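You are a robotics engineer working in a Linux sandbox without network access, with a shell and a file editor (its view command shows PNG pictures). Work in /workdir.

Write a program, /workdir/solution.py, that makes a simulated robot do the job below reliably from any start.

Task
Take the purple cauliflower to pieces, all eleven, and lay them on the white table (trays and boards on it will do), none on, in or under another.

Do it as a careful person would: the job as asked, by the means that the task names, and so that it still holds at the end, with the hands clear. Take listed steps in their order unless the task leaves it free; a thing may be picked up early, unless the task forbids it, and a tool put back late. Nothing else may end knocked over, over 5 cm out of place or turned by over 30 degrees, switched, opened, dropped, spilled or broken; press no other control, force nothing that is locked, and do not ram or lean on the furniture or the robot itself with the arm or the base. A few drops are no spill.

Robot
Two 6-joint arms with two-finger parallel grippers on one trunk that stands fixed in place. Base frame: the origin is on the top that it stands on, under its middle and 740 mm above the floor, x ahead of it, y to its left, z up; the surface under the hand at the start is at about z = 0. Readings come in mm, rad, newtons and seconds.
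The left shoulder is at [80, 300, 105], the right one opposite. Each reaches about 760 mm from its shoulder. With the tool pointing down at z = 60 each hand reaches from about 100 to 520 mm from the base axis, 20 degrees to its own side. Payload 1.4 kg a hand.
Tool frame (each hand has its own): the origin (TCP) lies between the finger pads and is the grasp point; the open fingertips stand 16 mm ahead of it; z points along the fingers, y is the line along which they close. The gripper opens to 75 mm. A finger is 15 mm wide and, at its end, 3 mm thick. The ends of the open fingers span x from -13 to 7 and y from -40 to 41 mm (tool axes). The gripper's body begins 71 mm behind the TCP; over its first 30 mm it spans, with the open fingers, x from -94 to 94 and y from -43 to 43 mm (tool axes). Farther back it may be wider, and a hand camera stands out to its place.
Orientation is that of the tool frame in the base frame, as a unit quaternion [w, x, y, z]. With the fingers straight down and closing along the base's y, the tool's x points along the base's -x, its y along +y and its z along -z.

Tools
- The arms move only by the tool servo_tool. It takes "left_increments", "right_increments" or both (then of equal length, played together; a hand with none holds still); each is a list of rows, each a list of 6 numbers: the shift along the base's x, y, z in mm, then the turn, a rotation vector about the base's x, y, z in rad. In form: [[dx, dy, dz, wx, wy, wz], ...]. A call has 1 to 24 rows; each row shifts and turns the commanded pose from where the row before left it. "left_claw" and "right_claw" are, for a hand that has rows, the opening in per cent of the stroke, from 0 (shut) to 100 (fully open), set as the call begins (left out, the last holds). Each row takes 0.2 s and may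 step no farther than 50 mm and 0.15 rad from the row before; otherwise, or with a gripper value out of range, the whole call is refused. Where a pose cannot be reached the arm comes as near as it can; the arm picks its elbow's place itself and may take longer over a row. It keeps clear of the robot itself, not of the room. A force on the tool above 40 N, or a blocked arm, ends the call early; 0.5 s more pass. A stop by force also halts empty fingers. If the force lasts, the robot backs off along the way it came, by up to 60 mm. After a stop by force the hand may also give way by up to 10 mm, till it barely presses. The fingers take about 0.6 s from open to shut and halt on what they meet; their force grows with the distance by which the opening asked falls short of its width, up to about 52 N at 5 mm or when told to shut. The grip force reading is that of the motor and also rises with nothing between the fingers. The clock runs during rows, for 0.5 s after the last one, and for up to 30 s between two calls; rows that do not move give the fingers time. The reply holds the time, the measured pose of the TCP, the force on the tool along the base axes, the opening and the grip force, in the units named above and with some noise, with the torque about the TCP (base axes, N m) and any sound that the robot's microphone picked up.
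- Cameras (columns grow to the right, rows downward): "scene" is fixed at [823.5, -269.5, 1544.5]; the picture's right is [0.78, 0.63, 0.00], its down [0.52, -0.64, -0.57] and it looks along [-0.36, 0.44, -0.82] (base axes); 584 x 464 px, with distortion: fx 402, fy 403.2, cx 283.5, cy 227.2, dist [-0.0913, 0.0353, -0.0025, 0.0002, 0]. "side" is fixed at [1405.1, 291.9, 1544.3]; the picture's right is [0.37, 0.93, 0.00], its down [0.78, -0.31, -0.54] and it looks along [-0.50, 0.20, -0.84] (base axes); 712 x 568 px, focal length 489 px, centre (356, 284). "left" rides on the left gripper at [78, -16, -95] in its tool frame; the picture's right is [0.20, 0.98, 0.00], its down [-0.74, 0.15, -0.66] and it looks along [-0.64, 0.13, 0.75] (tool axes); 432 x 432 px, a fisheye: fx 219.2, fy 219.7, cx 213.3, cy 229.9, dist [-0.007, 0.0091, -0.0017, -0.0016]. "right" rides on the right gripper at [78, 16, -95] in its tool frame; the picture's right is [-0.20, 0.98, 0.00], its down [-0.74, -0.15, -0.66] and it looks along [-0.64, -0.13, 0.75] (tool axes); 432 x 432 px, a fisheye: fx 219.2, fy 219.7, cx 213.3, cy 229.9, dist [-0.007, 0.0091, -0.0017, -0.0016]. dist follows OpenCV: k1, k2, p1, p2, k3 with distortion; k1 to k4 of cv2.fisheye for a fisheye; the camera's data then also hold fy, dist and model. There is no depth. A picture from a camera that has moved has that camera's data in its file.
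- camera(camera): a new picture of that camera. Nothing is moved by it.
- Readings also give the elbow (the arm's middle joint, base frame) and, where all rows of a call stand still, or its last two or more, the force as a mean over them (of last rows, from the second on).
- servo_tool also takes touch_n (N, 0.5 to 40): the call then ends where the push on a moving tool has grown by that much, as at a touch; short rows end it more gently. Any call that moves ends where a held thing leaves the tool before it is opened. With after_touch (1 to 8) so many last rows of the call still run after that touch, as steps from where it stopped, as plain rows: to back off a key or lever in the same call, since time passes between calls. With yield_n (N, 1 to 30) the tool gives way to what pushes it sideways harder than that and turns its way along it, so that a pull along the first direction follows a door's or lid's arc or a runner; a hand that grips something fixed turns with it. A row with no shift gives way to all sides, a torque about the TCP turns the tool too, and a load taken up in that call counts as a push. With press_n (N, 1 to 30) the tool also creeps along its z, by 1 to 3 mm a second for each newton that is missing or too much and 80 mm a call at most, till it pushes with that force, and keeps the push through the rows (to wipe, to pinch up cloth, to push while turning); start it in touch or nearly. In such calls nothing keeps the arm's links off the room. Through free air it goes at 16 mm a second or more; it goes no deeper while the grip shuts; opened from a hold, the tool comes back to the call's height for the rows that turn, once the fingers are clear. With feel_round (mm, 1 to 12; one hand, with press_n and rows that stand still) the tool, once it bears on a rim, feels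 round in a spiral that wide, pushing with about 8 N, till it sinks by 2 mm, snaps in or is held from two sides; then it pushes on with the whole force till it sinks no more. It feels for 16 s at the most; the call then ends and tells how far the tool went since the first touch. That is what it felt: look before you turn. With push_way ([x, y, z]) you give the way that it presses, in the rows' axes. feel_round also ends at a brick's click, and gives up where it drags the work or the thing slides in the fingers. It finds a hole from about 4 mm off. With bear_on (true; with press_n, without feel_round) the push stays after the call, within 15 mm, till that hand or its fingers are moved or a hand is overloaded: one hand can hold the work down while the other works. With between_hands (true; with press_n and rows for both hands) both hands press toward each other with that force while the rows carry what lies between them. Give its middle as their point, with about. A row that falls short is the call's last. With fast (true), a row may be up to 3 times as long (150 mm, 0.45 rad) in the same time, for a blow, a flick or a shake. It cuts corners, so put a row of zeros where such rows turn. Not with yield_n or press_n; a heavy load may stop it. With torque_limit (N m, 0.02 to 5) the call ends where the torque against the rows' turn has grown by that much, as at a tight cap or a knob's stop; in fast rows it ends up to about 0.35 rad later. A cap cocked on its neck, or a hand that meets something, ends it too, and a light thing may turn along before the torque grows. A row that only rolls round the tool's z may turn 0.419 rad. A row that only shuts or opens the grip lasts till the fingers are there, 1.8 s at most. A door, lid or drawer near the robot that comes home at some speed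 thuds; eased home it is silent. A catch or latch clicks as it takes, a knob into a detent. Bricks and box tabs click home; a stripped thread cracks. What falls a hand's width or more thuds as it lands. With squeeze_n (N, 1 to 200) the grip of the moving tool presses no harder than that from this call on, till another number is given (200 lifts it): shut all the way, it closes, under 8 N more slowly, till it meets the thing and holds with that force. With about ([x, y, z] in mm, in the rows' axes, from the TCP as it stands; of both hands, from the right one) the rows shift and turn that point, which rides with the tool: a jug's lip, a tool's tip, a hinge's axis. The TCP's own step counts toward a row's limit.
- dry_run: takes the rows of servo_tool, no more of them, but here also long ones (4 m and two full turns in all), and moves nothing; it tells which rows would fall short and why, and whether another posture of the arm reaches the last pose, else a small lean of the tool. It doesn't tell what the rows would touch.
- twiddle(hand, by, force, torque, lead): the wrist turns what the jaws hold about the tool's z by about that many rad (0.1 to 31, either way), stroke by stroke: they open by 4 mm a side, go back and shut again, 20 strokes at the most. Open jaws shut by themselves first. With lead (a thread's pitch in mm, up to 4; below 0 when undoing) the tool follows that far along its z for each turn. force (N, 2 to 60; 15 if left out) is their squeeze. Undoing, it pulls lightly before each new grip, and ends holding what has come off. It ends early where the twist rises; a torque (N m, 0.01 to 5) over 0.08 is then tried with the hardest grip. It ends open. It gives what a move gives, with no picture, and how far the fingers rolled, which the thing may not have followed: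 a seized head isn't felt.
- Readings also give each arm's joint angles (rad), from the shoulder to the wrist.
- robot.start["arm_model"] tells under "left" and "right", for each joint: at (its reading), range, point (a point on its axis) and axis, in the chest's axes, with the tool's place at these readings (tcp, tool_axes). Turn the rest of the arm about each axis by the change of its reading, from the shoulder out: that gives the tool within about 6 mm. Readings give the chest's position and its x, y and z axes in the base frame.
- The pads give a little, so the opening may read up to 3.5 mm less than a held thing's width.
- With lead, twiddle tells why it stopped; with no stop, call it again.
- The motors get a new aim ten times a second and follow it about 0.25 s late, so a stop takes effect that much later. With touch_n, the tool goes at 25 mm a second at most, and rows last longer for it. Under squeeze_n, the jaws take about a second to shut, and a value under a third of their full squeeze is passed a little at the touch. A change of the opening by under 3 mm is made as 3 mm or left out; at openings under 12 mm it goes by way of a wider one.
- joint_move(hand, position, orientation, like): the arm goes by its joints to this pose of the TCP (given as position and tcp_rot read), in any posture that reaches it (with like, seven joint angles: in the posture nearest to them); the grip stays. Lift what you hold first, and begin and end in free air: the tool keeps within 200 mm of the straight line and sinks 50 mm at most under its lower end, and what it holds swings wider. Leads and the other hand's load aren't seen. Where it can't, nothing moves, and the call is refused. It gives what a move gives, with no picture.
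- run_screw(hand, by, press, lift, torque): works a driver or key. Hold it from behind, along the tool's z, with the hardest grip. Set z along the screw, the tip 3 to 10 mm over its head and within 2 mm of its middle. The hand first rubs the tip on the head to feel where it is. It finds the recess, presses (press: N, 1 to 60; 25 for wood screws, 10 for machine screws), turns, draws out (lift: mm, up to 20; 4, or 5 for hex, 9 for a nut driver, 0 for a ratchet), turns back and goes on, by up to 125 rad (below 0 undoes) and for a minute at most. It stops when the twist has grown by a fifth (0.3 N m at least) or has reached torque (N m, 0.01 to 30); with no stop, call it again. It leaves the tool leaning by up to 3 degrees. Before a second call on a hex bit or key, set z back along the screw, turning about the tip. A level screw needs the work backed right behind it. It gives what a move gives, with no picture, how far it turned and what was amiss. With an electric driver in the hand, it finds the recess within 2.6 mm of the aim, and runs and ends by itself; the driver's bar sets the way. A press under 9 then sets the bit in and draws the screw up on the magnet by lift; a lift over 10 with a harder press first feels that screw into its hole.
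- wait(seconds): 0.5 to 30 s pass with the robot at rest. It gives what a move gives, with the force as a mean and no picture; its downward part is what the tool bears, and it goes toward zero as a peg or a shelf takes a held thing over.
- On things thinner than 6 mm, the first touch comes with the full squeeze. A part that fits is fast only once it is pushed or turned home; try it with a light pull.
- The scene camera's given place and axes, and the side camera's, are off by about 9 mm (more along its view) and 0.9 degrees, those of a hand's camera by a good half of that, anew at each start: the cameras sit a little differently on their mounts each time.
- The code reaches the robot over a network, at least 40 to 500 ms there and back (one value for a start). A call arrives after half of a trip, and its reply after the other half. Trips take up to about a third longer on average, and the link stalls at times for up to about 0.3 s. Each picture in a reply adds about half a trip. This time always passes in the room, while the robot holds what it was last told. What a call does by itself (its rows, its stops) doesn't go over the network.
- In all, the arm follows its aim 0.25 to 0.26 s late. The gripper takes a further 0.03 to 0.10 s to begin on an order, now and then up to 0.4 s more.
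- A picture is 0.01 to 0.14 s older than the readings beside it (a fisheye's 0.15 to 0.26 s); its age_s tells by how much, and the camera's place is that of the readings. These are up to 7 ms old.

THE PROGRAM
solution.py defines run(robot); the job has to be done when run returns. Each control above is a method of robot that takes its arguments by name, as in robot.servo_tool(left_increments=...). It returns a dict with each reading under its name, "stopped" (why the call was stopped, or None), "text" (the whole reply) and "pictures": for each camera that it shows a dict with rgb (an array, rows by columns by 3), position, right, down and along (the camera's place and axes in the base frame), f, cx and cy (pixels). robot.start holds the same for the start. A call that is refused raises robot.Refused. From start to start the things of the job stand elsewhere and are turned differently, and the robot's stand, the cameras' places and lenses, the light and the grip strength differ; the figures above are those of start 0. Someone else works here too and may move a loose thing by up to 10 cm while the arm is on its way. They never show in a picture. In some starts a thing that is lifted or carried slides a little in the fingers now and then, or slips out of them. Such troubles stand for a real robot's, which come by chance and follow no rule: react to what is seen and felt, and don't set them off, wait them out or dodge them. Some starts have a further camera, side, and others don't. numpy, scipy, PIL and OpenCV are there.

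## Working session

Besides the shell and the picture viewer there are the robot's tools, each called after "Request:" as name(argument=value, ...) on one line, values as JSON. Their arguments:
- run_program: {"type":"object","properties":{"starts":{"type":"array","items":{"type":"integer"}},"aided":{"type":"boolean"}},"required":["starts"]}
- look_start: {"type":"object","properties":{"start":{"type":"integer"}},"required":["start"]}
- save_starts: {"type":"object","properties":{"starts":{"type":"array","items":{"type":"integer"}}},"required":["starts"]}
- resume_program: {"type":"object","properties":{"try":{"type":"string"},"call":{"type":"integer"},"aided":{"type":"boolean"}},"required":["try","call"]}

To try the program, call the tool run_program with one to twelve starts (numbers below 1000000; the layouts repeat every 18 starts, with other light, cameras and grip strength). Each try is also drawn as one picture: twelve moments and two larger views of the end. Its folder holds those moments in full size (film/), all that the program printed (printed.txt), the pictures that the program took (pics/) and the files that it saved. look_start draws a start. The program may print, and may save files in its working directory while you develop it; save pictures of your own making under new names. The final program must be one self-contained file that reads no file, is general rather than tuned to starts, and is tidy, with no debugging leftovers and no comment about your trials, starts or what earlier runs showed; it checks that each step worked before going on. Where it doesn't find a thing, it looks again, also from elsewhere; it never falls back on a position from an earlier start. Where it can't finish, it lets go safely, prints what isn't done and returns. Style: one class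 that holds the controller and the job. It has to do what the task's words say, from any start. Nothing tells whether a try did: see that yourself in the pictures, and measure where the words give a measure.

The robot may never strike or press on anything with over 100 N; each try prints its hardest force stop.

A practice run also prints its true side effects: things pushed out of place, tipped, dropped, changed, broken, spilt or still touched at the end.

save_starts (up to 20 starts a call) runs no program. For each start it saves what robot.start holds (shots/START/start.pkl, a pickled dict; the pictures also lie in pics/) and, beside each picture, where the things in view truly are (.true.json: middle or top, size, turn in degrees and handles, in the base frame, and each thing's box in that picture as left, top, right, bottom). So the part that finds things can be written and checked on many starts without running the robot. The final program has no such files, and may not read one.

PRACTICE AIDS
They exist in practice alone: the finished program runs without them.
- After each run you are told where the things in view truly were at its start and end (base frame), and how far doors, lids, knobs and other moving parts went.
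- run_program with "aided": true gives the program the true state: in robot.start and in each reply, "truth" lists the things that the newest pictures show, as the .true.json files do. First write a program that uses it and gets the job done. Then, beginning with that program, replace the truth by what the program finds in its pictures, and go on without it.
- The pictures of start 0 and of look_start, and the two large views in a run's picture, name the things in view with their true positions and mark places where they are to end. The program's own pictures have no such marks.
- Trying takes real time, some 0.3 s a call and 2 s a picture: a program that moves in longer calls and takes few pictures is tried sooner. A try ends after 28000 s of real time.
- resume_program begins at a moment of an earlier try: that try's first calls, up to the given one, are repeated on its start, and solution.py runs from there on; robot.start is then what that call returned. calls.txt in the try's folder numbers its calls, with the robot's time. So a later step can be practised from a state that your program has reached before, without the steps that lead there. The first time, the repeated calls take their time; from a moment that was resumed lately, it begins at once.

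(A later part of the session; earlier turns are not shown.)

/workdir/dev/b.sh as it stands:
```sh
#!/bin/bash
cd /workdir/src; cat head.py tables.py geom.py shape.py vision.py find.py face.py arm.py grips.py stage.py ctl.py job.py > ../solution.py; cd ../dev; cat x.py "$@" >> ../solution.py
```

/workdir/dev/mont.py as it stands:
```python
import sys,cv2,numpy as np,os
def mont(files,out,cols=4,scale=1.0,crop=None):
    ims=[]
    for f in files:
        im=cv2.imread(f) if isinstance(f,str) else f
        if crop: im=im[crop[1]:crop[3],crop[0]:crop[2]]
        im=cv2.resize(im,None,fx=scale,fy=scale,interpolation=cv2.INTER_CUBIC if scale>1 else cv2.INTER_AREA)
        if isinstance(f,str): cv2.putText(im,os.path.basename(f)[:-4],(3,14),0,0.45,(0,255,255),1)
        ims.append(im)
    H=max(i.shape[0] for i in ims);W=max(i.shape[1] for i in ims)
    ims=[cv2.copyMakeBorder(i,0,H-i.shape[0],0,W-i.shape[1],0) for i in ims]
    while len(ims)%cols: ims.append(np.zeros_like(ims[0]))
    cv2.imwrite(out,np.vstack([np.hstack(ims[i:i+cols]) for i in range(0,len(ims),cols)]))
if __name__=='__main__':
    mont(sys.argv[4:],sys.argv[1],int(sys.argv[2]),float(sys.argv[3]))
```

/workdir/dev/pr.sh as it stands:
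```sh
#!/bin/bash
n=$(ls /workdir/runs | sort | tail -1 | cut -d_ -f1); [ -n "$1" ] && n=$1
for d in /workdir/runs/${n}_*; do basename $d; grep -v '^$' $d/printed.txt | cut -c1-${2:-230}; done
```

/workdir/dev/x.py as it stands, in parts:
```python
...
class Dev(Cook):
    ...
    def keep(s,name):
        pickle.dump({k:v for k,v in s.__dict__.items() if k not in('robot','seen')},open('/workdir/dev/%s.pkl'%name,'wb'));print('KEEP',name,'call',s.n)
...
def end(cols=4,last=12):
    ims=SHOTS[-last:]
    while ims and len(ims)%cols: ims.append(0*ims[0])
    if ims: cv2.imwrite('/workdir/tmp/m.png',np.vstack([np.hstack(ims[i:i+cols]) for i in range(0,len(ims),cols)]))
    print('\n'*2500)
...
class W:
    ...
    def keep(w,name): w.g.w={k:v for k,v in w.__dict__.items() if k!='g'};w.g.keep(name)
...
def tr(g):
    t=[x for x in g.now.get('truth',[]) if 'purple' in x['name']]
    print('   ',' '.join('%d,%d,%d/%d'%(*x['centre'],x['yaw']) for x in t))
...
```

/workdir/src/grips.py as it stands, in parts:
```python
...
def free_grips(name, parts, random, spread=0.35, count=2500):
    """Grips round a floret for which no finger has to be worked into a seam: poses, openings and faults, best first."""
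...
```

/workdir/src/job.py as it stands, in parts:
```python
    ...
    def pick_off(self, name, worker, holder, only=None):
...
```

```bash
cd /workdir; cat src/job.py dev/x.py; cat dev/f8.py
```

```text
    # -- both hands

    def approach(self, hand, grip, gap):
        """Brings open fingers to just short of a grip on the head, looking on the way."""
        self.head.setdefault(hand, next(iter(self.head.values())))
        self.travel(hand, self.head[hand] @ back(grip, 60), **{hand + '_claw': min(gap / 0.75, 100)})
        if not self.follow(hand, (14, 0.08)):
            raise Trouble('the head is not where it was')
        for distance in (30, 10):
            self.settle(hand, self.head[hand] @ back(grip, distance), 1.0, 2)
            self.follow(hand, (4, 0.04))
        self.settle(hand, self.head[hand] @ back(grip, 10), 0.7, 3)

    def plan_pull(self, name, worker, holder, holds, grips):
        """Chooses the head's pose, the hold and the grip for pulling a floret."""
        held = [apply(hold, hand_points(40, self.nominal[holder][:3, 3])) for hold in holds]
        best = None
        for hold, points in zip(holds, held):
            room = [min(cdist(apply(back(grip.pose, way), hand_points(grip.gap, self.nominal[worker][:3, 3])), points).min()
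                        for way in (-10 * abs(grip.seam), 15, 40)) for grip in grips]
            faults = np.array([grip.fault + (max(0, 20 - r) / 4) ** 2 for grip, r in zip(grips, room)])
            T, picks, cost = stage([self.arm[holder], self.arm[worker]], [hold[None], np.array([grip.pose for grip in grips])],
                                   faults, SHAPE.axis[name], self.random, (0, self.angles(holder)))
            if best is None or cost < best[0]:
                best = cost, T, hold, grips[picks[1]]
        return best

    def brace(self, hands):
        """Notes how hands that have the head stand before they are loaded."""
        self.stance = {hand: SimpleNamespace(tool=self.tool(hand), head=self.head[hand], sag=self.sag(hand)) for hand in hands}

    def exert(self, worker, force, point, tools=None, rest=2):
        """Has a hand exert a force at a point, both in the head's frame, and the other one, if it holds, bear it."""
        paths = {}
        for hand, stance in self.stance.items():
            poses = tools if tools and hand == worker else [stance.tool]
            push = stance.head[:3, :3] @ force * (1 if hand == worker else -1)
            aims = [self.loaded(hand, T, push, apply(inv(T) @ stance.head, point), stance.sag) for T in poses]
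            paths[hand] = [between(self.aim[hand], aims[0], 0.5)] + aims
        return self.play(paths, rest)

    def work_in(self, hand, grip, force, way, tilt=0.0, rock=0.14):
        """Pushes the finger that stands in a seam deeper, rocking it in the seam's plane."""
        stance, tip = self.stance[hand], TIP + grip.seam * Y * (self.gap(hand) / 2 + 1.5)
        point = apply(inv(self.head[hand]) @ self.tool(hand), tip)
        axes = (stance.head @ grip.pose)[:3, :3] @ rot(tilt * grip.seam * X)
        turns = [axes @ rot(rock * share * Y) for share in [0] + [1, 0, -1, 0] * 2 * (rock > 0)]
        self.exert(hand, force * way, point, [pose(apply(stance.head, point) - R @ tip, R) for R in turns])

    def take(self, hand, grip):
        """Shuts a hand on a floret."""
        self.approach(hand, grip.pose, grip.gap)
        self.brace([hand] + [self.carrier] * bool(self.carrier))
        self.line(hand, self.offset(hand, self.head[hand] @ grip.pose), 4)
        if grip.seam:
            way = grip.pose[:3, 2] if self.carrier else -Z
            self.work_in(hand, grip, 5, way, rock=0)
            self.jaws(hand, 0, 8, squeeze_n=7)
            for force in (12, 15, 18):
                self.work_in(hand, grip, force, way)
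                self.follow(hand, (6, 0.05))
                tip = apply(inv(self.head[hand]) @ self.tool(hand), TIP + grip.seam * Y * (self.gap(hand) / 2 + 1.5))
                depth = dot(tip - apply(grip.pose, TIP + grip.seam * Y * grip.gap / 2), grip.pose[:3, 2])
                self.note('depth %.0f' % depth, hand)
                if depth > 11 or self.gap(hand) < 8:
                    break
            self.work_in(hand, grip, 0, way, rock=0)
        else:
            self.settle(hand, self.head[hand] @ grip.pose, 1.5, 1)
        self.jaws(hand, 0, 7, squeeze_n=26)

    def pull(self, name, worker):
        """Pulls the hands apart along a floret's stalk, harder and harder. True if the floret came off."""
        self.brace(HANDS)
        axis, grip = SHAPE.axis[name], inv(self.head[worker]) @ self.tool(worker)
        for force in (14, 22, 26, 29, 32, 35, 38, 41):
            pops = self.pops
            free = self.exert(worker, force * axis, HEART)
            way = apply(inv(self.head[worker]) @ self.tool(worker) @ inv(grip), HEART + 60 * axis) - HEART - 60 * axis
            print('   F', force, way.round(), '%.0f %.0f' % (norm(self.force(worker)), norm(self.force(self.carrier))), self.gap(worker), self.gap(self.carrier), self.pops - pops)
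            if norm(way) > 25 + 0.6 * force or self.gap(worker) < 5 or not free:
                break
        return norm(way) > 25 + 0.6 * force and self.gap(worker) > 5

    # -- laying down

    def lay(self, hand, points):
        """Lays what a hand holds, given by points in the tool's frame, on a free spot."""
        arm, others, middle = self.arm[hand], self.others(hand), points.mean(0)
        self.load[hand] = convex(points).points[::3]
        spots = self.random.uniform([150, -280], [580, 280], (1500, 2))
        local = np.abs(apply(inv(self.tray), np.c_[spots, np.zeros(len(spots))])[:, :2])
        edge = (local - BOARD[:2]).max(1)
        out = unit(np.c_[spots - arm.points[0][:2], np.zeros(len(spots))])
        lean = self.random.uniform(0.1, 0.5, (len(spots), 1))
        R = frame(np.sin(lean) * out - np.cos(lean) * Z, np.cross(out, Z) * self.random.choice([-1, 1], (len(spots), 1)))
        lowest = (points @ R[:, 2].T).min(0)
        T = pose(np.c_[spots - (R @ middle)[:, :2], BOARD[2] * (edge < 0) - lowest], R)
        angles, margin = posture(arm, T)
        room = cdist(spots, self.laid + [[-999, 0]]).min(1)
        cost = ((np.maximum(0, 115 - room) / 15) ** 2 + (np.maximum(0, 45 - np.abs(edge)) / 20) ** 2 + (edge < 0)
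                + (np.maximum(0, 0.25 - np.minimum(margin, posture(arm, pose(70 * Z) @ T)[1])) / 0.05) ** 2 + room.clip(0, 200) / 100
                + norm(spots - [450, 1.2 * arm.points[0][1]], axis=1) / 200 + 0.2 * np.abs(angles - self.angles(hand))[:, 5] - lean[:, 0])
        for i in np.argsort(cost)[:200]:
            above = pose(65 * Z) @ T[i]
            if min(self.clearance(hand, posture(arm, P)[0], others, floor=-99) for P in (T[i], above)) > 25:
                break
        self.travel(hand, above)
        self.settle(hand, pose(25 * Z) @ T[i], 3, 1)
        self.line(hand, self.offset(hand, pose(-6 * Z) @ T[i]), 5, touch_n=5)
        self.note('lay %s low %.0f' % (spots[i].round(), apply(self.tool(hand), points)[:, 2].min()), hand)
        self.jaws(hand, self.gap(hand) + 30, 4)
        self.load[hand] = np.empty((0, 3))
        self.line(hand, pose(30 * Z) @ back(self.aim[hand], 45), 15)
        self.laid.append(spots[i])

    def hold(self, hand, grip):
        """Shuts a hand on the core."""
        self.approach(hand, back(grip, 12), 58)
        self.line(hand, self.offset(hand, self.head[hand] @ grip), 6)
        self.settle(hand, self.head[hand] @ grip, 1.5, 2)
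        self.note('in', hand)
        self.jaws(hand, 0, 7, squeeze_n=15)
        self.jaws(hand, 0, 4, squeeze_n=46)
        self.note('shut', hand, True)

    def pick_off(self, name, worker, holder, only=None):
        grips = [grip for grip in grips_on(name, self.parts, self.random) if only is None or bool(grip.seam) == only]
        cost, T, hold, grip = self.plan_pull(name, worker, holder, [inv(self.head[holder]) @ self.tool(holder)], grips)
        print(name, 'cost %.1f fault %.1f seam %d gap %.0f' % (cost, grip.fault, grip.seam, grip.gap), apply(T, HEART).round(), 'z', grip.pose[:3, 2].round(2).tolist(), 'y', grip.pose[:3, 1].round(2).tolist())
        self.travel(holder, T @ hold)
        self.take(worker, grip)
        self.note('took', worker, True)
        points = apply(inv(self.tool(worker)) @ self.head[worker], SHAPE.bodies[name].points)
        if self.pull(name, worker):
            self.parts = self.parts.replace(name, '')
            self.carry(holder)
            self.note('hold', holder, True)
            self.lay(worker, points)
            return True
        return False
import pickle
np.set_printoptions(suppress=True,precision=1,linewidth=200)
def Mtruth(r):
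    c=[t for t in r['truth'] if t['name']=='purple cauliflower'][0];return pose(c['centre'],rot(np.radians(c['yaw'])*Z))@pose([0,19.5,-19.5])
def sounds(r): return ' '.join(l for l in r['text'].split('\n') if not l.startswith(('left','right','chest','time','stops so','taken')))[:50]
class Dev(Cook):
    def __init__(s,robot,state=None):
        s.n=0
        if state:
            s.__dict__.update(pickle.load(open('/workdir/dev/%s.pkl'%state,'rb')));s.robot=robot;s.now.update({k:v for k,v in robot.start.items() if k!='pictures'})
            if not hasattr(s.arm['left'],'wrist'):
                st=pickle.load(open('/workdir/shots/0/start.pkl','rb'));s.arm={h:make_arm(st['arm_model'][h],pose(st['chest position'],np.array(st['chest axes']).T)) for h in HANDS};s.carrier=None;s.load={h:np.empty((0,3)) for h in HANDS}
        else: Cook.__init__(s,robot)
    def call(s,control,**a):
        s.n+=1;r=Cook.call(s,control,**a)
        if r.get('stopped'): print('STOP',r['stopped'][:90])
        return r
    def keep(s,name):
        pickle.dump({k:v for k,v in s.__dict__.items() if k not in('robot','seen')},open('/workdir/dev/%s.pkl'%name,'wb'));print('KEEP',name,'call',s.n)
    def st(s,tag,h,see=True):
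        snd=sounds(s.now)
        if see: s.follow(h);s.shot(tag)
        T=inv(s.head[h])@s.tool(h);gp=s.gap(h);Rm=s.head[h][:3,:3].T
        print(tag,'tips',apply(T,TIP-Y*(gp/2+1.5)),apply(T,TIP+Y*(gp/2+1.5)),'z',T[:3,2].round(2).tolist(),'g%.1f/%.0f'%(gp,s.now[h+'_gripper_force']),'F',(Rm@s.force(h)).round(),'a%.2f'%s.seen[2] if see else '',snd)
    def note(s,tag,h,see=False):
        if not see and tag.startswith('depth'): s.shot(tag)
        if tag.startswith('lay'): print(tag,'gap',s.gap(h),'F',s.force(h).round())
        else: s.st(tag,h,see)
    def place(s,h,tip2,z,y,gap):
        "tool poses (in M) with the finger on the +y side at tip2"
        R=frame(z,y);c=np.array(tip2,float)-R[:,1]*(gap/2+1.5);out=[]
        for A in(R,R@rot(np.pi*Z)):
            G=pose(c-A@TIP,A);q=s.solve(h,s.head[h]@back(G,30));q2=s.solve(h,s.head[h]@G)
            if q is not None and q2 is not None: out.append((min(s.clearance(h,q,s.others(h),gap),12)-np.abs(q-s.arm[h].home).sum(),G))
        return max(out,key=lambda o:o[0])[1]
    def near(s,h,G,gap,d=(30,8)):
        s.travel(h,s.head[h]@back(G,d[0]+15),**{h+'_claw':gap/0.75});s.follow(h)
        for k in d:
            s.settle(h,s.head[h]@back(G,k),1.0,2);s.follow(h,(4,0.04))
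        s.settle(h,s.head[h]@back(G,d[-1]),0.7,3)
    def wiggle(s,h,axis,amp,n=2,**o):
        A=s.aim[h];p=apply(A,TIP);w=A[:3,:3]@axis
        return s.play({h:[about(p,w*amp*k)@A for k in[1,0,-1,0]*n]},2,**o)
    def press(s,h,F,way,rows=3,**o):
        return s.play({h:[s.aim[h]]*rows},press_n=F,push_way=list(way),**o)
    def odd(s,h):
        t=s.call('camera',camera=h).get('truth',[])
        print([(x['name'][7:10],np.round(x['centre']).astype(int).tolist()) for x in t if 'purple' in x['name']])
    def turn_plan(s,h,tip2,y,gap,goal):
        "grip and planar path that brings the head nearest to goal"
        H=s.head[h];c=np.array([20,-37,0.]);p0,p1=apply(H,c),apply(goal,c);ang=rotvec(goal[:3,:3]@H[:3,:3].T)[2];best=(-1,);oth=s.others(h)
        for lx in(0,.15,-.15,.3,-.3,.45,-.45):
          for ly in(.15,0,.3):
            R=frame([lx,ly,-1],y);cc=np.array(tip2,float)-R[:,1]*(gap/2+1.5)
            for A in(R,R@rot(np.pi*Z)):
                G=pose(cc-A@TIP,A);q=s.solve(h,H@back(G,45))
                if q is None: continue
                n=0;path=[]
                for k in np.linspace(0,1,13):
                    Mo=pose((p1-p0)*[k,k,0])@about(p0,ang*k*Z);q=inverse(s.arm[h],Mo@H@back(G,25),q)
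                    if q is None: break
                    n=k;path.append(Mo)
                sc=n-0.05*abs(lx)-0.05*abs(ly-.15)
                if sc>best[0]: best=(sc,G,path)
        return best
    def shot(s,text='',size=135,zoom=1.4):
        view,T,a=s.seen;mask=render(view,T,s.parts)[0];im=view.soft.clip(0,255).astype(np.uint8)[...,::-1].copy()
        c=project(view,apply(T,np.mean([SHAPE.bodies[n].middle for n in s.parts],0))).astype(int).clip(0,431)
        cut=lambda a,i:cv2.resize(cv2.copyMakeBorder(a,size,size,size,size,0)[c[1]:c[1]+2*size,c[0]:c[0]+2*size],None,fx=zoom,fy=zoom,interpolation=i)
        im=cut(im,cv2.INTER_CUBIC);m=cut(mask,cv2.INTER_LINEAR)
        cv2.drawContours(im,cv2.findContours((m>0.5).astype(np.uint8),cv2.RETR_LIST,cv2.CHAIN_APPROX_NONE)[0],-1,(0,255,0),1)
        if inv(T)[1,3]>0:
            for q in (project(view,apply(T,face_edges(s.parts)[0]))-c+size)*zoom: cv2.circle(im,tuple(q.astype(int).tolist()),0,(0,0,255),-1)
        cv2.putText(im,'%s %.2f'%(text,a),(3,14),0,0.5,(0,0,255),1);SHOTS.append(im)
SHOTS=[]
def end(cols=4,last=12):
    ims=SHOTS[-last:]
    while ims and len(ims)%cols: ims.append(0*ims[0])
    if ims: cv2.imwrite('/workdir/tmp/m.png',np.vstack([np.hstack(ims[i:i+cols]) for i in range(0,len(ims),cols)]))
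    print('\n'*2500)
def tau(g,h):
    T,p,a=forward(g.arm[h],g.angles(h));return -jacobian(T,p,a).T@np.r_[g.force(h),1000*np.array(g.now[h+'_moment'])]/1000
class W:
    def __init__(w,g,h,name,S,z,y,width,lead=1.5):
        w.g,w.h,w.name=g,h,name;gap=min(75,width+8);R=frame(z,y);w.G=G=g.place(h,np.array(S)+lead*R[:,1],z,y,gap);w.p0=g.pops;w.side=np.sign(G[:3,1]@R[:,1])
        g.near(h,G,gap);w.sag=g.sag(h);w.R=(g.head[h]@G)[:3,:3];w.up=g.head[h][:3,2]
        g.line(h,g.offset(h,g.head[h]@G),4);w.push(5,T=g.head[h]@G);g.st(name+' press',h)
    def tip(w): return TIP+w.side*Y*(w.g.gap(w.h)/2+1.5)
    def push(w,F,amp=0,n=2,way=None,T=None,axis=Y,**o):
        g,h=w.g,w.h;T=g.tool(h) if T is None else T;t=w.tip();p=apply(T,t);T=pose(p-w.R@t,w.R);f=-w.up*F if way is None else g.head[h][:3,:3]@unit(way)*F
        ks=[0]+[1,0,-1,0]*n if amp else [0]
        return g.play({h:[g.loaded(h,about(p,w.R@axis*amp*k)@T,f,t,w.sag) for k in ks]},2,**o)
    def run(w,Fs=(12,16,18,20,22,24),sq=7,amp=0.14,way=None,tilts=(0,0,.1,.1,.1,.1)):
        g,h=w.g,w.h
        g.jaws(h,0,8,squeeze_n=sq);g.st('shut',h)
        for F,t in zip(Fs,tilts):
            w.tilt(t);w.push(F,amp,way=way);g.st('wig%d'%F,h)
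            if g.pops>w.p0: return True
            if g.gap(h)<8: break
        return False
    def away(w,slot):
        g,h,name=w.g,w.h,w.name
        w.R=g.tool(h)[:3,:3];w.push(0);g.jaws(h,0,4,squeeze_n=12);H=g.head[h];u=H[:3,:3]@SHAPE.axis[name]
        g.parts=g.parts.replace(name,'');A=pose(u*12+4*Z)@g.aim[h];g.play({h:[pose(-u*6)@A,A,pose(unit(u+Z)*30)@A]},2);g.st('out',h)
        T=g.tool(h);z=unit(unit((np.array([*slot,0])-g.arm[h].points[0])*[1,1,0])*0.3-Z)
        for a in(0,1,-1,2,-2):
            G=pose([*slot,48],frame(z,rot(a*.7*Z)@T[:3,1]))
            if g.solve(h,back(G,60)) is not None: break
        g.travel(h,back(G,60));g.line(h,G);print('lay gap',g.gap(h));g.jaws(h,75,4);g.line(h,back(G,60))
    def keep(w,name): w.g.w={k:v for k,v in w.__dict__.items() if k!='g'};w.g.keep(name)
    def tilt(w,a):
        "positive: the fingertips swing toward finger 1's side"
        w.R=w.R@rot(a*w.side*X)
def again(robot,name):
    g=Dev(robot,name);w=W.__new__(W);w.__dict__.update(g.w);w.g=g;return g,w
NOM=dict(zip('KABCDEFGHIJ',[[436,103,31],[498,108,30],[487,105,55],[488,82,33],[461,104,71],[467,81,56],[464,65,32],[435,95,67],[438,69,38],[417,98,55],[419,80,35]]))
def tr(g):
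    t=[x for x in g.now.get('truth',[]) if 'purple' in x['name']]
    print('   ',' '.join('%d,%d,%d/%d'%(*x['centre'],x['yaw']) for x in t))
def rel(g):
    "offsets of the pieces from their seats, by a rigid fit"
    t=[x for x in g.now.get('truth',[]) if 'purple' in x['name']]
    if len(t)<11: print('    only',len(t));return
    P=np.array([x['centre'] for x in t],float);N=np.array(list(NOM.values()),float);w=np.array([k in g.parts for k in NOM])*1.0;w0=w.copy()
    for _ in range(12):
        a,b=np.average(N,0,w),np.average(P,0,w);R=Rotation.align_vectors(P-b,N-a,w)[0].as_matrix();d=(P-b)@R-(N-a);w=w0/(1+(norm(d,axis=1)/1.0)**2)
    d=d@rot(np.radians(4)*Z)
    print('    tilt %.0f z%.0f'%(np.degrees(np.arccos(R[2,2])),P[0,2]),' '.join('%s%s/%d'%(k,v.round().astype(int).tolist(),x['yaw']-t[0]['yaw']) for k,v,x in zip(NOM,d,t) if k in g.parts and (norm(v)>1.5 or abs(x['yaw']-t[0]['yaw'])>1)))
def out(w,d=25):
    g,h=w.g,w.h;u=-g.tool(h)[:3,2];A=g.aim[h];p=apply(A,TIP)
    g.play({h:[pose(u*(i+1)*d/16)@about(p,A[:3,:3]@(Y*.12*np.sin(i*np.pi/2)))@A for i in range(13)]+[pose(u*d)@A]},2)

class P:
    "both hands on the head"
    def __init__(p,g,h,k):
        p.g,p.h,p.k=g,h,k;p.sag={a:g.sag(a) for a in(h,k)};p.T={a:g.tool(a) for a in(h,k)};p.H={a:g.head[a].copy() for a in(h,k)}
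    def aims(p,f,pt=HEART,move=np.eye(4)):
        g=p.g;o={}
        for a,sg in((p.h,1),(p.k,-1)):
            T=p.H[a]@move@inv(p.H[a])@p.T[a] if a==p.h else p.T[a]
            o[a]=g.loaded(a,T,sg*p.H[a][:3,:3]@f,apply(inv(T)@p.H[a],pt),p.sag[a])
        return o
    def go(p,f,pt=HEART,n=2,rest=2,**o):
        A=p.aims(f,pt);g=p.g
        return g.play({a:[between(g.aim[a],A[a],(i+1)/n) for i in range(n)] for a in A},rest,**o)
    def pull(p,name,Fs=(12,18,22,25,28,31,34,37)):
        g,h,k=p.g,p.h,p.k;p0=g.pops;u=SHAPE.axis[name];r0=inv(g.tool(k))@g.tool(h)
        for F in Fs:
            p.go(u*F);d=inv(p.H[k])@p.T[k]@inv(g.tool(k))@g.tool(h)@inv(p.T[h])@p.H[k]
            print('  F',F,'w',(g.head[h][:3,:3].T@g.force(h)).round(),'h',(g.head[k][:3,:3].T@g.force(k)).round(),'rel',(apply(d,HEART+60*u)-HEART-60*u).round(),np.degrees(rotvec(d)).round(),'shift',(g.tool(k)-p.T[k])[:3,3].round(),'gaps %.1f %.1f'%(g.gap(h),g.gap(k)),sounds(g.now))
            if g.pops>p0 or g.gap(h)<3 or g.gap(k)<3 or (apply(d,HEART+60*u)-HEART-60*u)@u>30: return g.pops>p0
def lags(g,h,k,u,F,move=np.eye(4)):
    o=[]
    for a,sg in((k,-1),(h,1)):
        H=g.head[a];T=H@move@inv(H)@g.tool(a);q,m=posture(g.arm[a],T);s=strain(g.arm[a],q,apply(H@move,HEART),sg*F*(H@move)[:3,:3]@u)
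        o.append(np.abs(s).max()+max(0,.15-m)+max(0,100-apply(T,KNUCKLES)[:,2].min())/100)
    return o
def restage(g,h,k,u):
    best=(max(lags(g,h,k,u,38)),np.zeros(6));print('lag',best[0])
    for i in range(1500):
        x=best[1]+g.random.normal(size=6)*np.repeat([15,.1],3)*(1-i/1500);c=max(lags(g,h,k,u,38,pose(x[:3],rot(x[3:]))))+.0001*norm(x[:3])+.02*norm(x[3:])
        if c<best[0]: best=(c,x)
    x=best[1];print('->',best[0],x[:3],np.degrees(x[3:]));n=int(max(norm(x[:3])/12,norm(x[3:])/.05))+1
    sag={a:g.sag(a) for a in(h,k)}
    g.play({a:[g.loaded(a,g.head[a]@pose(x[:3]*(i+1)/n,rot(x[3:]*(i+1)/n))@inv(g.head[a])@g.tool(a),np.zeros(3),HEART,sag[a]) for i in range(n)] for a in(h,k)},2)
    print('lag',lags(g,h,k,u,38))
def ramp(g,h,name,side=np.zeros(3),Fs=(14,22,26,29,32,35,38,41)):
    g.brace(HANDS);axis,grip=SHAPE.axis[name],inv(g.head[h])@g.tool(h);p0=g.pops
    for F in Fs:
        ok=g.exert(h,F*axis+side,HEART);way=apply(inv(g.head[h])@g.tool(h)@inv(grip),HEART+60*axis)-HEART-60*axis
        print('   F',F,way.round(),(g.head[h][:3,:3].T@g.force(h)).round(),'%.0f %.0f'%(norm(g.force(h)),norm(g.force(g.carrier))),g.gap(h),g.gap(g.carrier),g.pops-p0)
        if not ok or g.pops>p0 or norm(way)>50: break
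def aims(g,h,f,pt=HEART):
    return {a:g.loaded(a,s.tool,s.head[:3,:3]@f*(1 if a==h else -1),apply(inv(s.tool)@s.head,pt),s.sag) for a,s in g.stance.items()}
def tugs(g,h,name,side=np.zeros(3),Fs=(24,27,30,33,36,39,42),base=12,hold=1):
    g.brace(HANDS);axis,grip=SHAPE.axis[name],inv(g.head[h])@g.tool(h);p0=g.pops;g.exert(h,base*axis+side,HEART)
    row=lambda A,B:np.r_[B[:3,3]-A[:3,3],rotvec(B[:3,:3]@A[:3,:3].T)].tolist()
    for F in Fs:
        A=aims(g,h,F*axis+side);two=max(max(np.array(apart(g.aim[a],A[a]))/[148,.44]) for a in A)>1
        rows={a+'_increments':[list(np.array(row(g.aim[a],A[a]))/(1+two))]*(1+two)+[[0]*6]*hold+[list(np.array(row(A[a],g.aim[a]))/(1+two))]*(1+two)+[[0]*6] for a in A}
        t=g.now['time'];r=g.call('servo_tool',fast=True,**rows);way=apply(inv(g.head[h])@g.tool(h)@inv(grip),HEART+60*axis)-HEART-60*axis
        print('   F',F,two,way.round(),'%.0f %.0f'%(norm(g.force(h)),norm(g.force(g.carrier))),g.gap(h),g.gap(g.carrier),g.pops-p0,'%.1fs'%(g.now['time']-t))
        if r['stopped'] or g.pops>p0 or norm(way)>40: break
def wrench(g,h,f,pt,m,rest=2):
    "force f at pt plus moment m (N mm), in M"
    P={}
    for a,s in g.stance.items():
        sg=1 if a==h else -1;q=inverse(g.arm[a],s.tool,g.angles(a),-.3);T,p,ax=forward(g.arm[a],q);R=s.head[:3,:3]
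        A=forward(g.arm[a],q+s.sag+sg*(np.cross(ax,apply(s.head,pt)-p)@(R@f)+ax@(R@m))/STIFFNESS)[0];P[a]=[between(g.aim[a],A,.5),A]
    return g.play(P,rest)
def wtest(g,h,tag,f,pt,m,ks):
    grip=inv(g.head[h])@g.tool(h);p0=g.pops
    for k in ks:
        ok=wrench(g,h,np.array(f)*k,np.array(pt,float),np.array(m)*k);d=inv(g.head[h])@g.tool(h)@inv(grip)
        print('  ',tag,k,(apply(d,pt)-pt).round(),np.degrees(rotvec(d)).round(),'M',(g.head[h][:3,:3].T@g.now[h+'_moment']).round(2).tolist(),g.gap(h),g.gap(g.carrier),g.pops-p0)
        if g.pops>p0 or not ok or norm(rotvec(d))>.5: break
    wrench(g,h,np.zeros(3),np.array(pt,float),np.zeros(3));return g.pops>p0
def run(robot):
    g=Dev(robot,'c0_G1');h,k='left','right';w=W.__new__(W);w.__dict__.update(g.w);w.g=g
    g.tray=g.board[h];g.laid=[np.array([387,297.])]
    g.picture(k);g.park(k);g.jaws(h,0,4,squeeze_n=18);g.st('sq',h);w.push(14,.14);g.st('wig',h);w.R=g.tool(h)[:3,:3];w.push(0);g.carry(h)
    g.line(h,pose(60*Z)@g.aim[h],10);g.st('lifted',h)
    G=SimpleNamespace(pose=inv(g.head[h])@g.tool(h),gap=g.gap(h),fault=0,seam=0)
    cost,T,hold,_=g.plan_pull('G',h,k,hold_grips(),[G]);print(cost,T[:3,3],hold[:3,0])
    g.travel(h,T@G.pose);g.settle(h,T@G.pose,3,2);g.hold(k,hold)
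    g.jaws(h,0,4,squeeze_n=26);g.st('w',h);g.carry(k);g.keep('c0_holdG');print(lags(g,h,k,SHAPE.axis['G'],38))
    points=apply(inv(g.tool(h))@g.head[h],SHAPE.bodies['G'].points)
    if g.pull('G',h):
        g.parts=g.parts.replace('G','');g.carry(k);g.st('hold',k);g.lay(h,points);g.keep('c0_offG')
    end(4,8)
```

```bash
cd /workdir; cat dev/f1.py dev/f2.py dev/f3.py; cat dev/f4.py dev/f5.py dev/f6.py dev/f7.py| cut -c1-260; cat dev/load.py; ls runs | tail -30
```

```text
def run(robot):
    g=Dev(robot);M=Mtruth(robot.start);h='left' if M[1,3]>-60 else 'right'
    g.travel(h,g.eye_pose(h,np.array([280,0,0.]),330))
    v,cam=g.picture(h);b=blobs(v,150);c=at_height(v,cam,b[0].mean(0),55);print(len(b),c,M[:3,3])
    g.travel(h,g.eye_pose(h,c,210))
    v,cam=g.picture(h);b=blobs(v,150);T,a,n=recognise(v,cam,b[0],g.parts,[pose([0,0,12])]);g.head[h]=cam@T;print(a,n,(inv(M)@cam@T)[:3,3],np.degrees(rotvec(inv(M)@cam@T)),[m[:3,3] for m in g.mounts[h]])
    g.keep('w%d'%round(M[0,3]))
    print('\n'*2500)
def run(robot):
    g=Dev(robot,'w435');h='left';gap=48
    d=unit((np.array([458,87,0])-g.arm[h].points[0])*[1,1,0]);R=np.column_stack([np.cross(d,Z),d,Z]);goal=pose(np.array([458,87,12])-40*d-R@[20,-37,0],R)
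    sc,G,path=g.turn_plan(h,[26,-43,70],[0.12,-1,0],gap,goal);print(sc,len(path),G[:3,2]*100)
    g.near(h,G,gap);g.st('near',h)
    g.line(h,g.offset(h,g.head[h]@G),4);g.st('down',h)
    g.press(h,4,-Z);g.st('press',h)
    g.jaws(h,0,8,squeeze_n=9);g.st('shut',h)
    A=g.aim[h];rel=inv(g.tool(h))@g.head[h]
    g.play({h:[M@A for M in path]},2);g.head[h]=g.tool(h)@rel;g.st('turned',h)
    g.jaws(h,gap,3);g.head[h]=g.tool(h)@rel;g.line(h,back(g.aim[h],35));g.st('off',h);print(g.head[h],goal)
    g.keep('c0')
    print('\n'*2500)
def run(robot):
    g=Dev(robot,'c0_noD');h='left'
    w=W(g,h,'B',[57,-46,44],[-0.02,0.45,-0.89],[0.03,-0.89,-0.45],50)
    g.jaws(h,0,8,squeeze_n=7)
    w.push(12,.14);g.st('wig',h);rel(g);w.keep('c0_B1')
    g.jaws(h,g.gap(h)+10,4);g.st('open',h);rel(g)
    for k in range(4):
        w.tilt(0.08);w.push(14,.1,1);g.st('tilt',h);rel(g)
    end(4,4)
def run(robot):
    g,w=again(robot,'c0_B1');h,k='left','right'
    g.picture(k);print(g.mounts)
    g.st('start',h);w.R=g.tool(h)[:3,:3];w.push(0);g.jaws(h,0,4,squeeze_n=20);g.carry(h)
    g.line(h,pose(60*Z)@g.aim[h],10);g.st('lifted',h);rel(g)
    G=inv(g.head[h])@g.tool(h);H=hold_grips()
    T,pk,c=stage([g.arm[k],g.arm[h]],[H,G[None]],np.zeros(1),SHAPE.axis['B'],g.random);print(T[:3,3],pk,c)
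    g.travel(h,T@G);g.settle(h,T@G,2,2);g.st('staged',h);rel(g)
    g.head[k]=g.head[h];g.H=H[pk[0]]
    g.travel(k,g.head[k]@back(g.H,70));g.st('far',k)
    g.settle(k,g.head[k]@back(g.H,35),1,2);g.st('near',k)
    g.keep('c0_near')
    end(3,6)
def look_from(g,h,eye,target):
    oth=g.others(h);best=None
    for _ in range(1500):
        R=frame(unit(target-eye)+g.random.normal(0,.25,3),g.random.normal(size=3));T=pose(eye,R)@inv(g.nominal[h]);q,m=posture(g.arm[h],T)
        if m<.15: continue
        c=g.clearance(h,q,oth,floor=25)
        if c<12: continue
        # fingers must not hide the head
        tc=apply(inv(pose(eye,R)),target);s=-np.arctan2(tc[1],tc[2])*3-abs(tc[0]/tc[2])*2-0.2*norm(q-g.angles(h))
        if -0.6<tc[1]/tc[2] and(best is None or s>best[0]): best=(s,T)
def run(robot):
    g=Dev(robot);M=Mtruth(robot.start);h='left' if M[1,3]>0 else 'right';g.head[h]=M;out=[]
    for e in([20,140,110],[-30,130,90],[70,130,90],[20,110,70],[20,100,130],[20,150,70]):
        T=look_from(g,h,apply(M,e),apply(M,[20,0,40]))
        if T is None: print('no',e);continue
        try: g.travel(h,T)
        except Trouble as t: print(t);continue
        r=g.call('camera',camera=h)['pictures'][h];v=make_view(r);out.append((r,inv(v.pose)@M))
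    pickle.dump(out,open('/workdir/dev/face%d.pkl'%M[0,3],'wb'));print(len(out));end()
def run(robot):
    g=Dev(robot,'c0_near');h,k='left','right'
    g.st('near',k);g.jaws(k,60,1)
    g.settle(k,g.head[k]@back(g.H,22),1,3);g.st('near',k)
    g.line(k,g.offset(k,g.head[k]@back(g.H,-3)),6);g.settle(k,g.head[k]@back(g.H,-3),1.5,1);g.st('in',k)
    g.jaws(k,0,7,squeeze_n=20);g.st('shut',k)
    g.jaws(k,0,4,squeeze_n=44);g.st('shut',k);rel(g)
    g.jaws(h,0,4,squeeze_n=26);g.st('w',h);g.carry(k)
    g.keep('c0_hold')
    p=P(g,h,k);p.pull('B');g.parts=g.parts.replace('B','');g.st('after',k);g.st('after',h);rel(g)
    g.keep('c0_offB')
    end(4,8)
def run(robot):
    g=Dev(robot,'c0_hold');h,k='left','right';p=P(g,h,k);u=SHAPE.axis['B'];p0=g.pops
    p.go(u*15)
    for F in(28,31,34,37,40,44):
        A,B=p.aims(u*F),p.aims(u*15)
        ok=g.play({a:[A[a]]*3+[B[a]] for a in A},1)
        print(F,ok,'gaps',g.gap(h),g.gap(k),sounds(g.now))
        if g.pops>p0 or not ok: break
    g.parts=g.parts.replace('B','');g.st('after',k);g.st('after',h);rel(g)
    g.keep('c0_offB')
    end(2,2)
import pickle,time,sys,json,glob,os
for _f in('head','tables','geom','shape','vision','find','face','arm','grips','stage'): exec(open('/workdir/src/%s.py'%_f).read())
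sys.path.insert(0,'/workdir/dev')
from mont import mont
np.set_printoptions(suppress=True,precision=1,linewidth=200)
def overlay(view,T,parts,size=130,zoom=2,text=''):
    mask=render(view,T,parts)[0];im=view.soft.clip(0,255).astype(np.uint8)[...,::-1].copy()
    c=project(view,apply(T,np.mean([SHAPE.bodies[n].middle for n in parts],0))).astype(int).clip(0,431)
    im=cv2.resize(cv2.copyMakeBorder(im,size,size,size,size,0)[c[1]:c[1]+2*size,c[0]:c[0]+2*size],None,fx=zoom,fy=zoom,interpolation=cv2.INTER_CUBIC)
    m=cv2.resize(cv2.copyMakeBorder(mask,size,size,size,size,0)[c[1]:c[1]+2*size,c[0]:c[0]+2*size],None,fx=zoom,fy=zoom)
    cv2.drawContours(im,cv2.findContours((m>0.5).astype(np.uint8),cv2.RETR_LIST,cv2.CHAIN_APPROX_NONE)[0],-1,(0,255,0),1)
    cv2.putText(im,text,(3,14),0,0.5,(0,0,255),1);return im
def start_of(n):
    s=pickle.load(open('/workdir/shots/%d/start.pkl'%n,'rb'));s['truth']=json.load(open('/workdir/shots/%d/pics/000_scene.true.json'%n))['things'];return s
def tool_of(s,h):
    q=s[h+'_tcp_rot'];return pose(s[h+'_position'],Rotation.from_quat([*q[1:],q[0]]).as_matrix())
def Mtruth(r):
    c=[t for t in r['truth'] if t['name']=='purple cauliflower'][0];return pose(c['centre'],rot(np.radians(c['yaw'])*Z))@pose([0,19.5,-19.5])
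from PIL import Image
def pic(f):
    d=json.load(open(f[:-4]+'.json'));d['rgb']=np.array(Image.open(f).convert('RGB'));return d
def over2(view,T,B,parts,zoom=1.0,text=''):
    mask=render(view,T,parts)[0];im=cv2.resize(view.soft.clip(0,255).astype(np.uint8)[...,::-1].copy(),None,fx=zoom,fy=zoom);m=cv2.resize(mask,None,fx=zoom,fy=zoom)
    cv2.drawContours(im,cv2.findContours((m>0.5).astype(np.uint8),cv2.RETR_LIST,cv2.CHAIN_APPROX_NONE)[0],-1,(0,255,0),1)
    if B is not None:
        p,o,f,g=board_matches(view,B,5)
        for q,k in zip(project(view,apply(B,p)),g): cv2.circle(im,tuple(((q+.5)*zoom-.5).round().astype(int).tolist()),1,(255,0,0) if k else (0,0,255),-1)
    cv2.putText(im,text,(3,14),0,0.5,(0,0,255),1);return im
def overf(view,T,parts,size=120,zoom=2,text=''):
    im=view.soft.clip(0,255).astype(np.uint8)[...,::-1].copy();p=project(view,apply(T,face_edges(parts)[0]));c=p.mean(0).astype(int).clip(0,431)
    im=cv2.resize(cv2.copyMakeBorder(im,size,size,size,size,0)[c[1]:c[1]+2*size,c[0]:c[0]+2*size],None,fx=zoom,fy=zoom,interpolation=cv2.INTER_CUBIC)
    for q in (p-c+size+.5)*zoom-.5: cv2.circle(im,tuple(q.round().astype(int).tolist()),1,(0,0,255),-1)
    cv2.putText(im,text,(3,14),0,0.5,(255,0,0),1);return im
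055_start2
056_start2
057_start0
057_start2
058_start0
059_start0
060_start0
061_start0
062_start0
063_start0
064_start0
065_start0
066_start0
067_start0
068_start0
069_start0
070_start0
071_start0
071_start12
072_start0
073_start0
074_start0
075_start0
076_start0
077_start0
078_start0
079_start0
080_start0
081_start0
082_start0
```

View /workdir/start0/pics/000_scene.png

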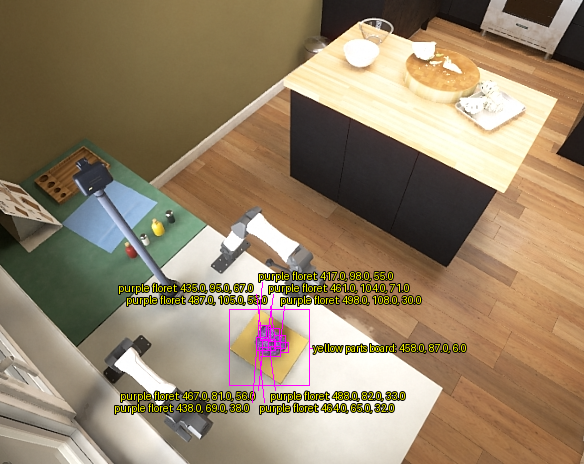

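```bash
cd /workdir; cat > dev/t11.py <<'E'
exec(open('/workdir/dev/load.py').read())
rnd=np.random.default_rng(0)
import itertools
for parts in ['ABCEFHIJK','ACEFHIJK','ABCEFHJK','BCEFHJK','CEFHJK','CEFHIJK','EFHJK','CEFHK','EFHK','CEFK','CFHK']:
    o=[]
    for n in parts[:-1]:
        T,w,f=free_grips(n,parts,rnd)
        o.append('%s:%s'%(n,'%.1f(%d,w%.0f)'%(f[0],len(f),w[0]) if len(f) else '-'))
    print(parts,' '.join(o))
E
python3 dev/t11.py; cat runs/082_start0/printed.txt | grep -v '^$' | cut -c1-220; ls runs/082_start0 runs/082_start0/film
```

```text
ABCEFHIJK A:6.4(2,w46) B:5.5(1,w45) C:- E:- F:- H:3.0(12,w58) I:4.5(15,w39) J:-
ACEFHIJK A:0.4(333,w37) C:1.2(35,w44) E:6.9(2,w41) F:- H:3.1(9,w58) I:4.8(19,w39) J:-
ABCEFHJK A:5.8(1,w46) B:5.7(3,w44) C:- E:- F:- H:1.5(24,w58) J:1.9(78,w47)
BCEFHJK B:0.5(184,w40) C:- E:- F:- H:2.0(23,w58) J:1.8(71,w46)
CEFHJK C:1.3(51,w45) E:7.3(1,w48) F:- H:1.2(15,w57) J:1.4(91,w46)
CEFHIJK C:1.7(62,w48) E:- F:- H:1.9(19,w58) I:4.0(18,w39) J:-
EFHJK E:0.7(92,w45) F:4.9(2,w46) H:2.7(15,w56) J:2.1(71,w46)
CEFHK C:1.4(84,w43) E:6.1(2,w47) F:- H:1.6(27,w57)
EFHK E:0.7(104,w47) F:4.6(4,w46) H:1.5(21,w58)
CEFK C:2.6(71,w47) E:1.1(109,w44) F:3.3(19,w45)
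CFHK C:0.2(487,w44) F:1.0(85,w42) H:0.6(392,w57)
sq tips [  8.8 -14.7  69.8] [-15.1 -14.8  64. ] z [0.23, 0.26, -0.94] g21.6/15 F [-1. -1. 10.] a0.66 
wig tips [  9.5 -14.1  69. ] [-14.2 -14.   63. ] z [0.24, 0.25, -0.94] g21.4/14 F [-1. -1. 14.] a0.64 
lifted tips [  7.2 -16.3  70. ] [-16.4 -15.7  63. ] z [0.28, 0.26, -0.92] g21.6/14 F [-2. -3. -5.] a0.65 
4.37850505437115 [446.5 -73.3 145.2] [-1.  -0.3  0. ]
in tips [ 16.5 -17.3  48.3] [ 16.5 -17.4 -12.7] z [0.25, -0.97, 0.0] g58.0/0 F [ 0.  0. -2.]  
shut tips [ 15.9 -17.   37.6] [ 15.6 -16.8  -2.2] z [0.24, -0.97, -0.01] g36.8/44 F [-0.  1. -1.] a0.51 
w tips [  8.  -15.7  69.7] [-15.  -15.8  64.2] z [0.22, 0.25, -0.94] g20.7/23 F [ 2. -1. -0.] a0.69 
KEEP c0_holdG call 128
[np.float64(0.48803944618037737), np.float64(0.25100122918858203)]
   F 14 [-3. -3.  5.] 13 12 20.7 36.8 0
   F 22 [-4. -4.  7.] 21 19 20.7 36.8 0
   F 26 [-59. -22.  98.] 1 2 20.5 36.8 1
hold tips [ 16.1 -16.9  37.8] [ 15.9 -16.6  -2. ] z [0.24, -0.97, -0.01] g36.8/44 F [0. 1. 2.] a0.34 heard: pop
lay [506. 279.] low -4 gap 20.5 F [ 0. -0.  1.]
KEEP c0_offG call 138
runs/082_start0:
calls.txt
film
film.png
pics
printed.txt
solution.py

runs/082_start0/film:
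00_134s.png
01_142s.png
02_142s.png
03_153s.png
04_168s.png
05_168s.png
06_178s.png
07_178s.png
08_188s.png
09_201s.png
10_201s.png
11_209s.png
```

View /workdir/runs/082_start0/film.png

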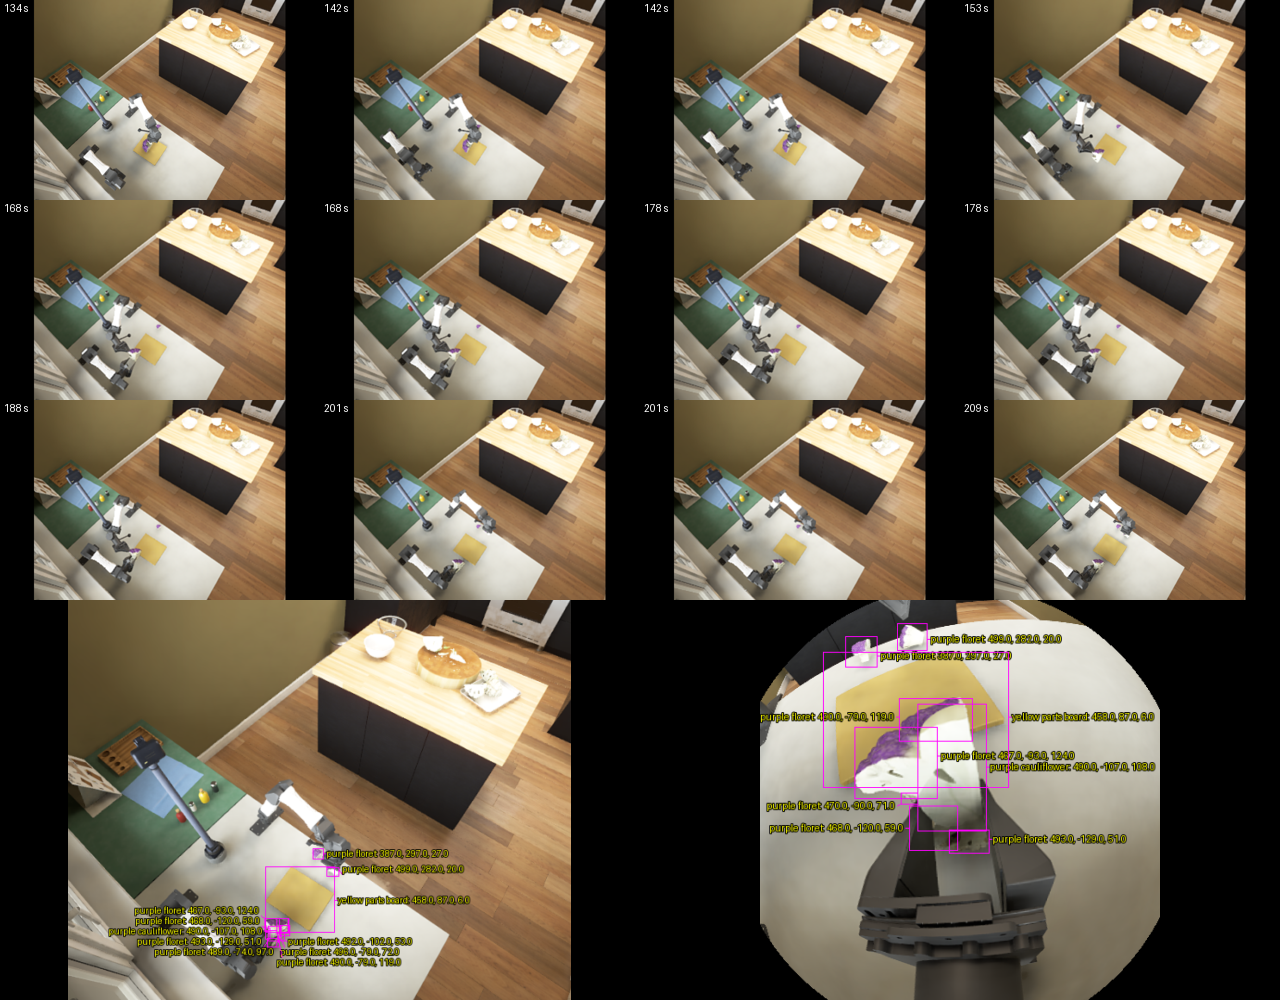

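```bash
cd /workdir; cat > dev/f11.py <<'E'
def run(robot):
    g=Dev(robot,'c0_offG');h,k='left','right'
    try:
        print(g.pick_off('I',h,k,False));tr(g)
        g.keep('c0_offI')
    except Trouble as t: print('TROUBLE',t)
    end(4,8)
E
dev/b.sh f11.py
```

```text
(no output)
```

Request:
resume_program(try="082_start0", call=138)

```text
start 0: the program ran to its end; ended at 213 s after 1 calls; force stops 0; side effects: cf core is still touched; picture: runs/083_start0/film.png
truly, at the start (base frame, mm): white table top [468.0, -45.0, 0.0], turned 0.0 degrees; purple cauliflower middle [436.0, 103.0, 31.0], turned 4.0 degrees; purple floret middle [498.0, 108.0, 30.0], turned 4.0 degrees; purple floret middle [487.0, 105.0, 55.0], turned 4.0 degrees; purple floret middle [488.0, 82.0, 33.0], turned 4.0 degrees; purple floret middle [461.0, 104.0, 71.0], turned 4.0 degrees; purple floret middle [467.0, 81.0, 56.0], turned 4.0 degrees; purple floret middle [464.0, 65.0, 32.0], turned 4.0 degrees; purple floret middle [435.0, 95.0, 67.0], turned 4.0 degrees; purple floret middle [438.0, 69.0, 38.0], turned 4.0 degrees; purple floret middle [417.0, 98.0, 55.0], turned 4.0 degrees; purple floret middle [419.0, 80.0, 35.0], turned 4.0 degrees; yellow parts board middle [458.0, 87.0, 6.0], turned -176.0 degrees
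truly, at the end (base frame, mm): white table top [468.0, -45.0, 0.0], turned 0.0 degrees; purple cauliflower middle [456.0, -75.0, 120.0], turned -46.0 degrees; purple floret middle [479.0, -97.0, 67.0], turned -46.0 degrees; purple floret middle [451.0, -95.0, 68.0], turned -46.0 degrees; purple floret middle [470.0, -71.0, 66.0], turned -47.0 degrees; purple floret middle [387.0, 297.0, 27.0], turned -97.0 degrees; purple floret middle [442.0, -66.0, 78.0], turned -46.0 degrees; purple floret middle [463.0, -47.0, 83.0], turned -46.0 degrees; purple floret middle [499.0, 282.0, 20.0], turned -88.0 degrees; purple floret middle [449.0, -44.0, 106.0], turned -46.0 degrees; purple floret middle [427.0, -68.0, 128.0], turned -46.0 degrees; purple floret middle [446.0, -48.0, 127.0], turned -46.0 degrees; yellow parts board middle [458.0, 87.0, 6.0], turned -176.0 degrees
```

```bash
cd /workdir; dev/pr.sh
```

```text
083_start0
I cost 18.5 fault 8.0 seam 0 gap 44 [471. -86. 159.] z [0.36, 0.11, -0.93] y [-0.9, 0.28, -0.32]
TROUBLE no free way
```

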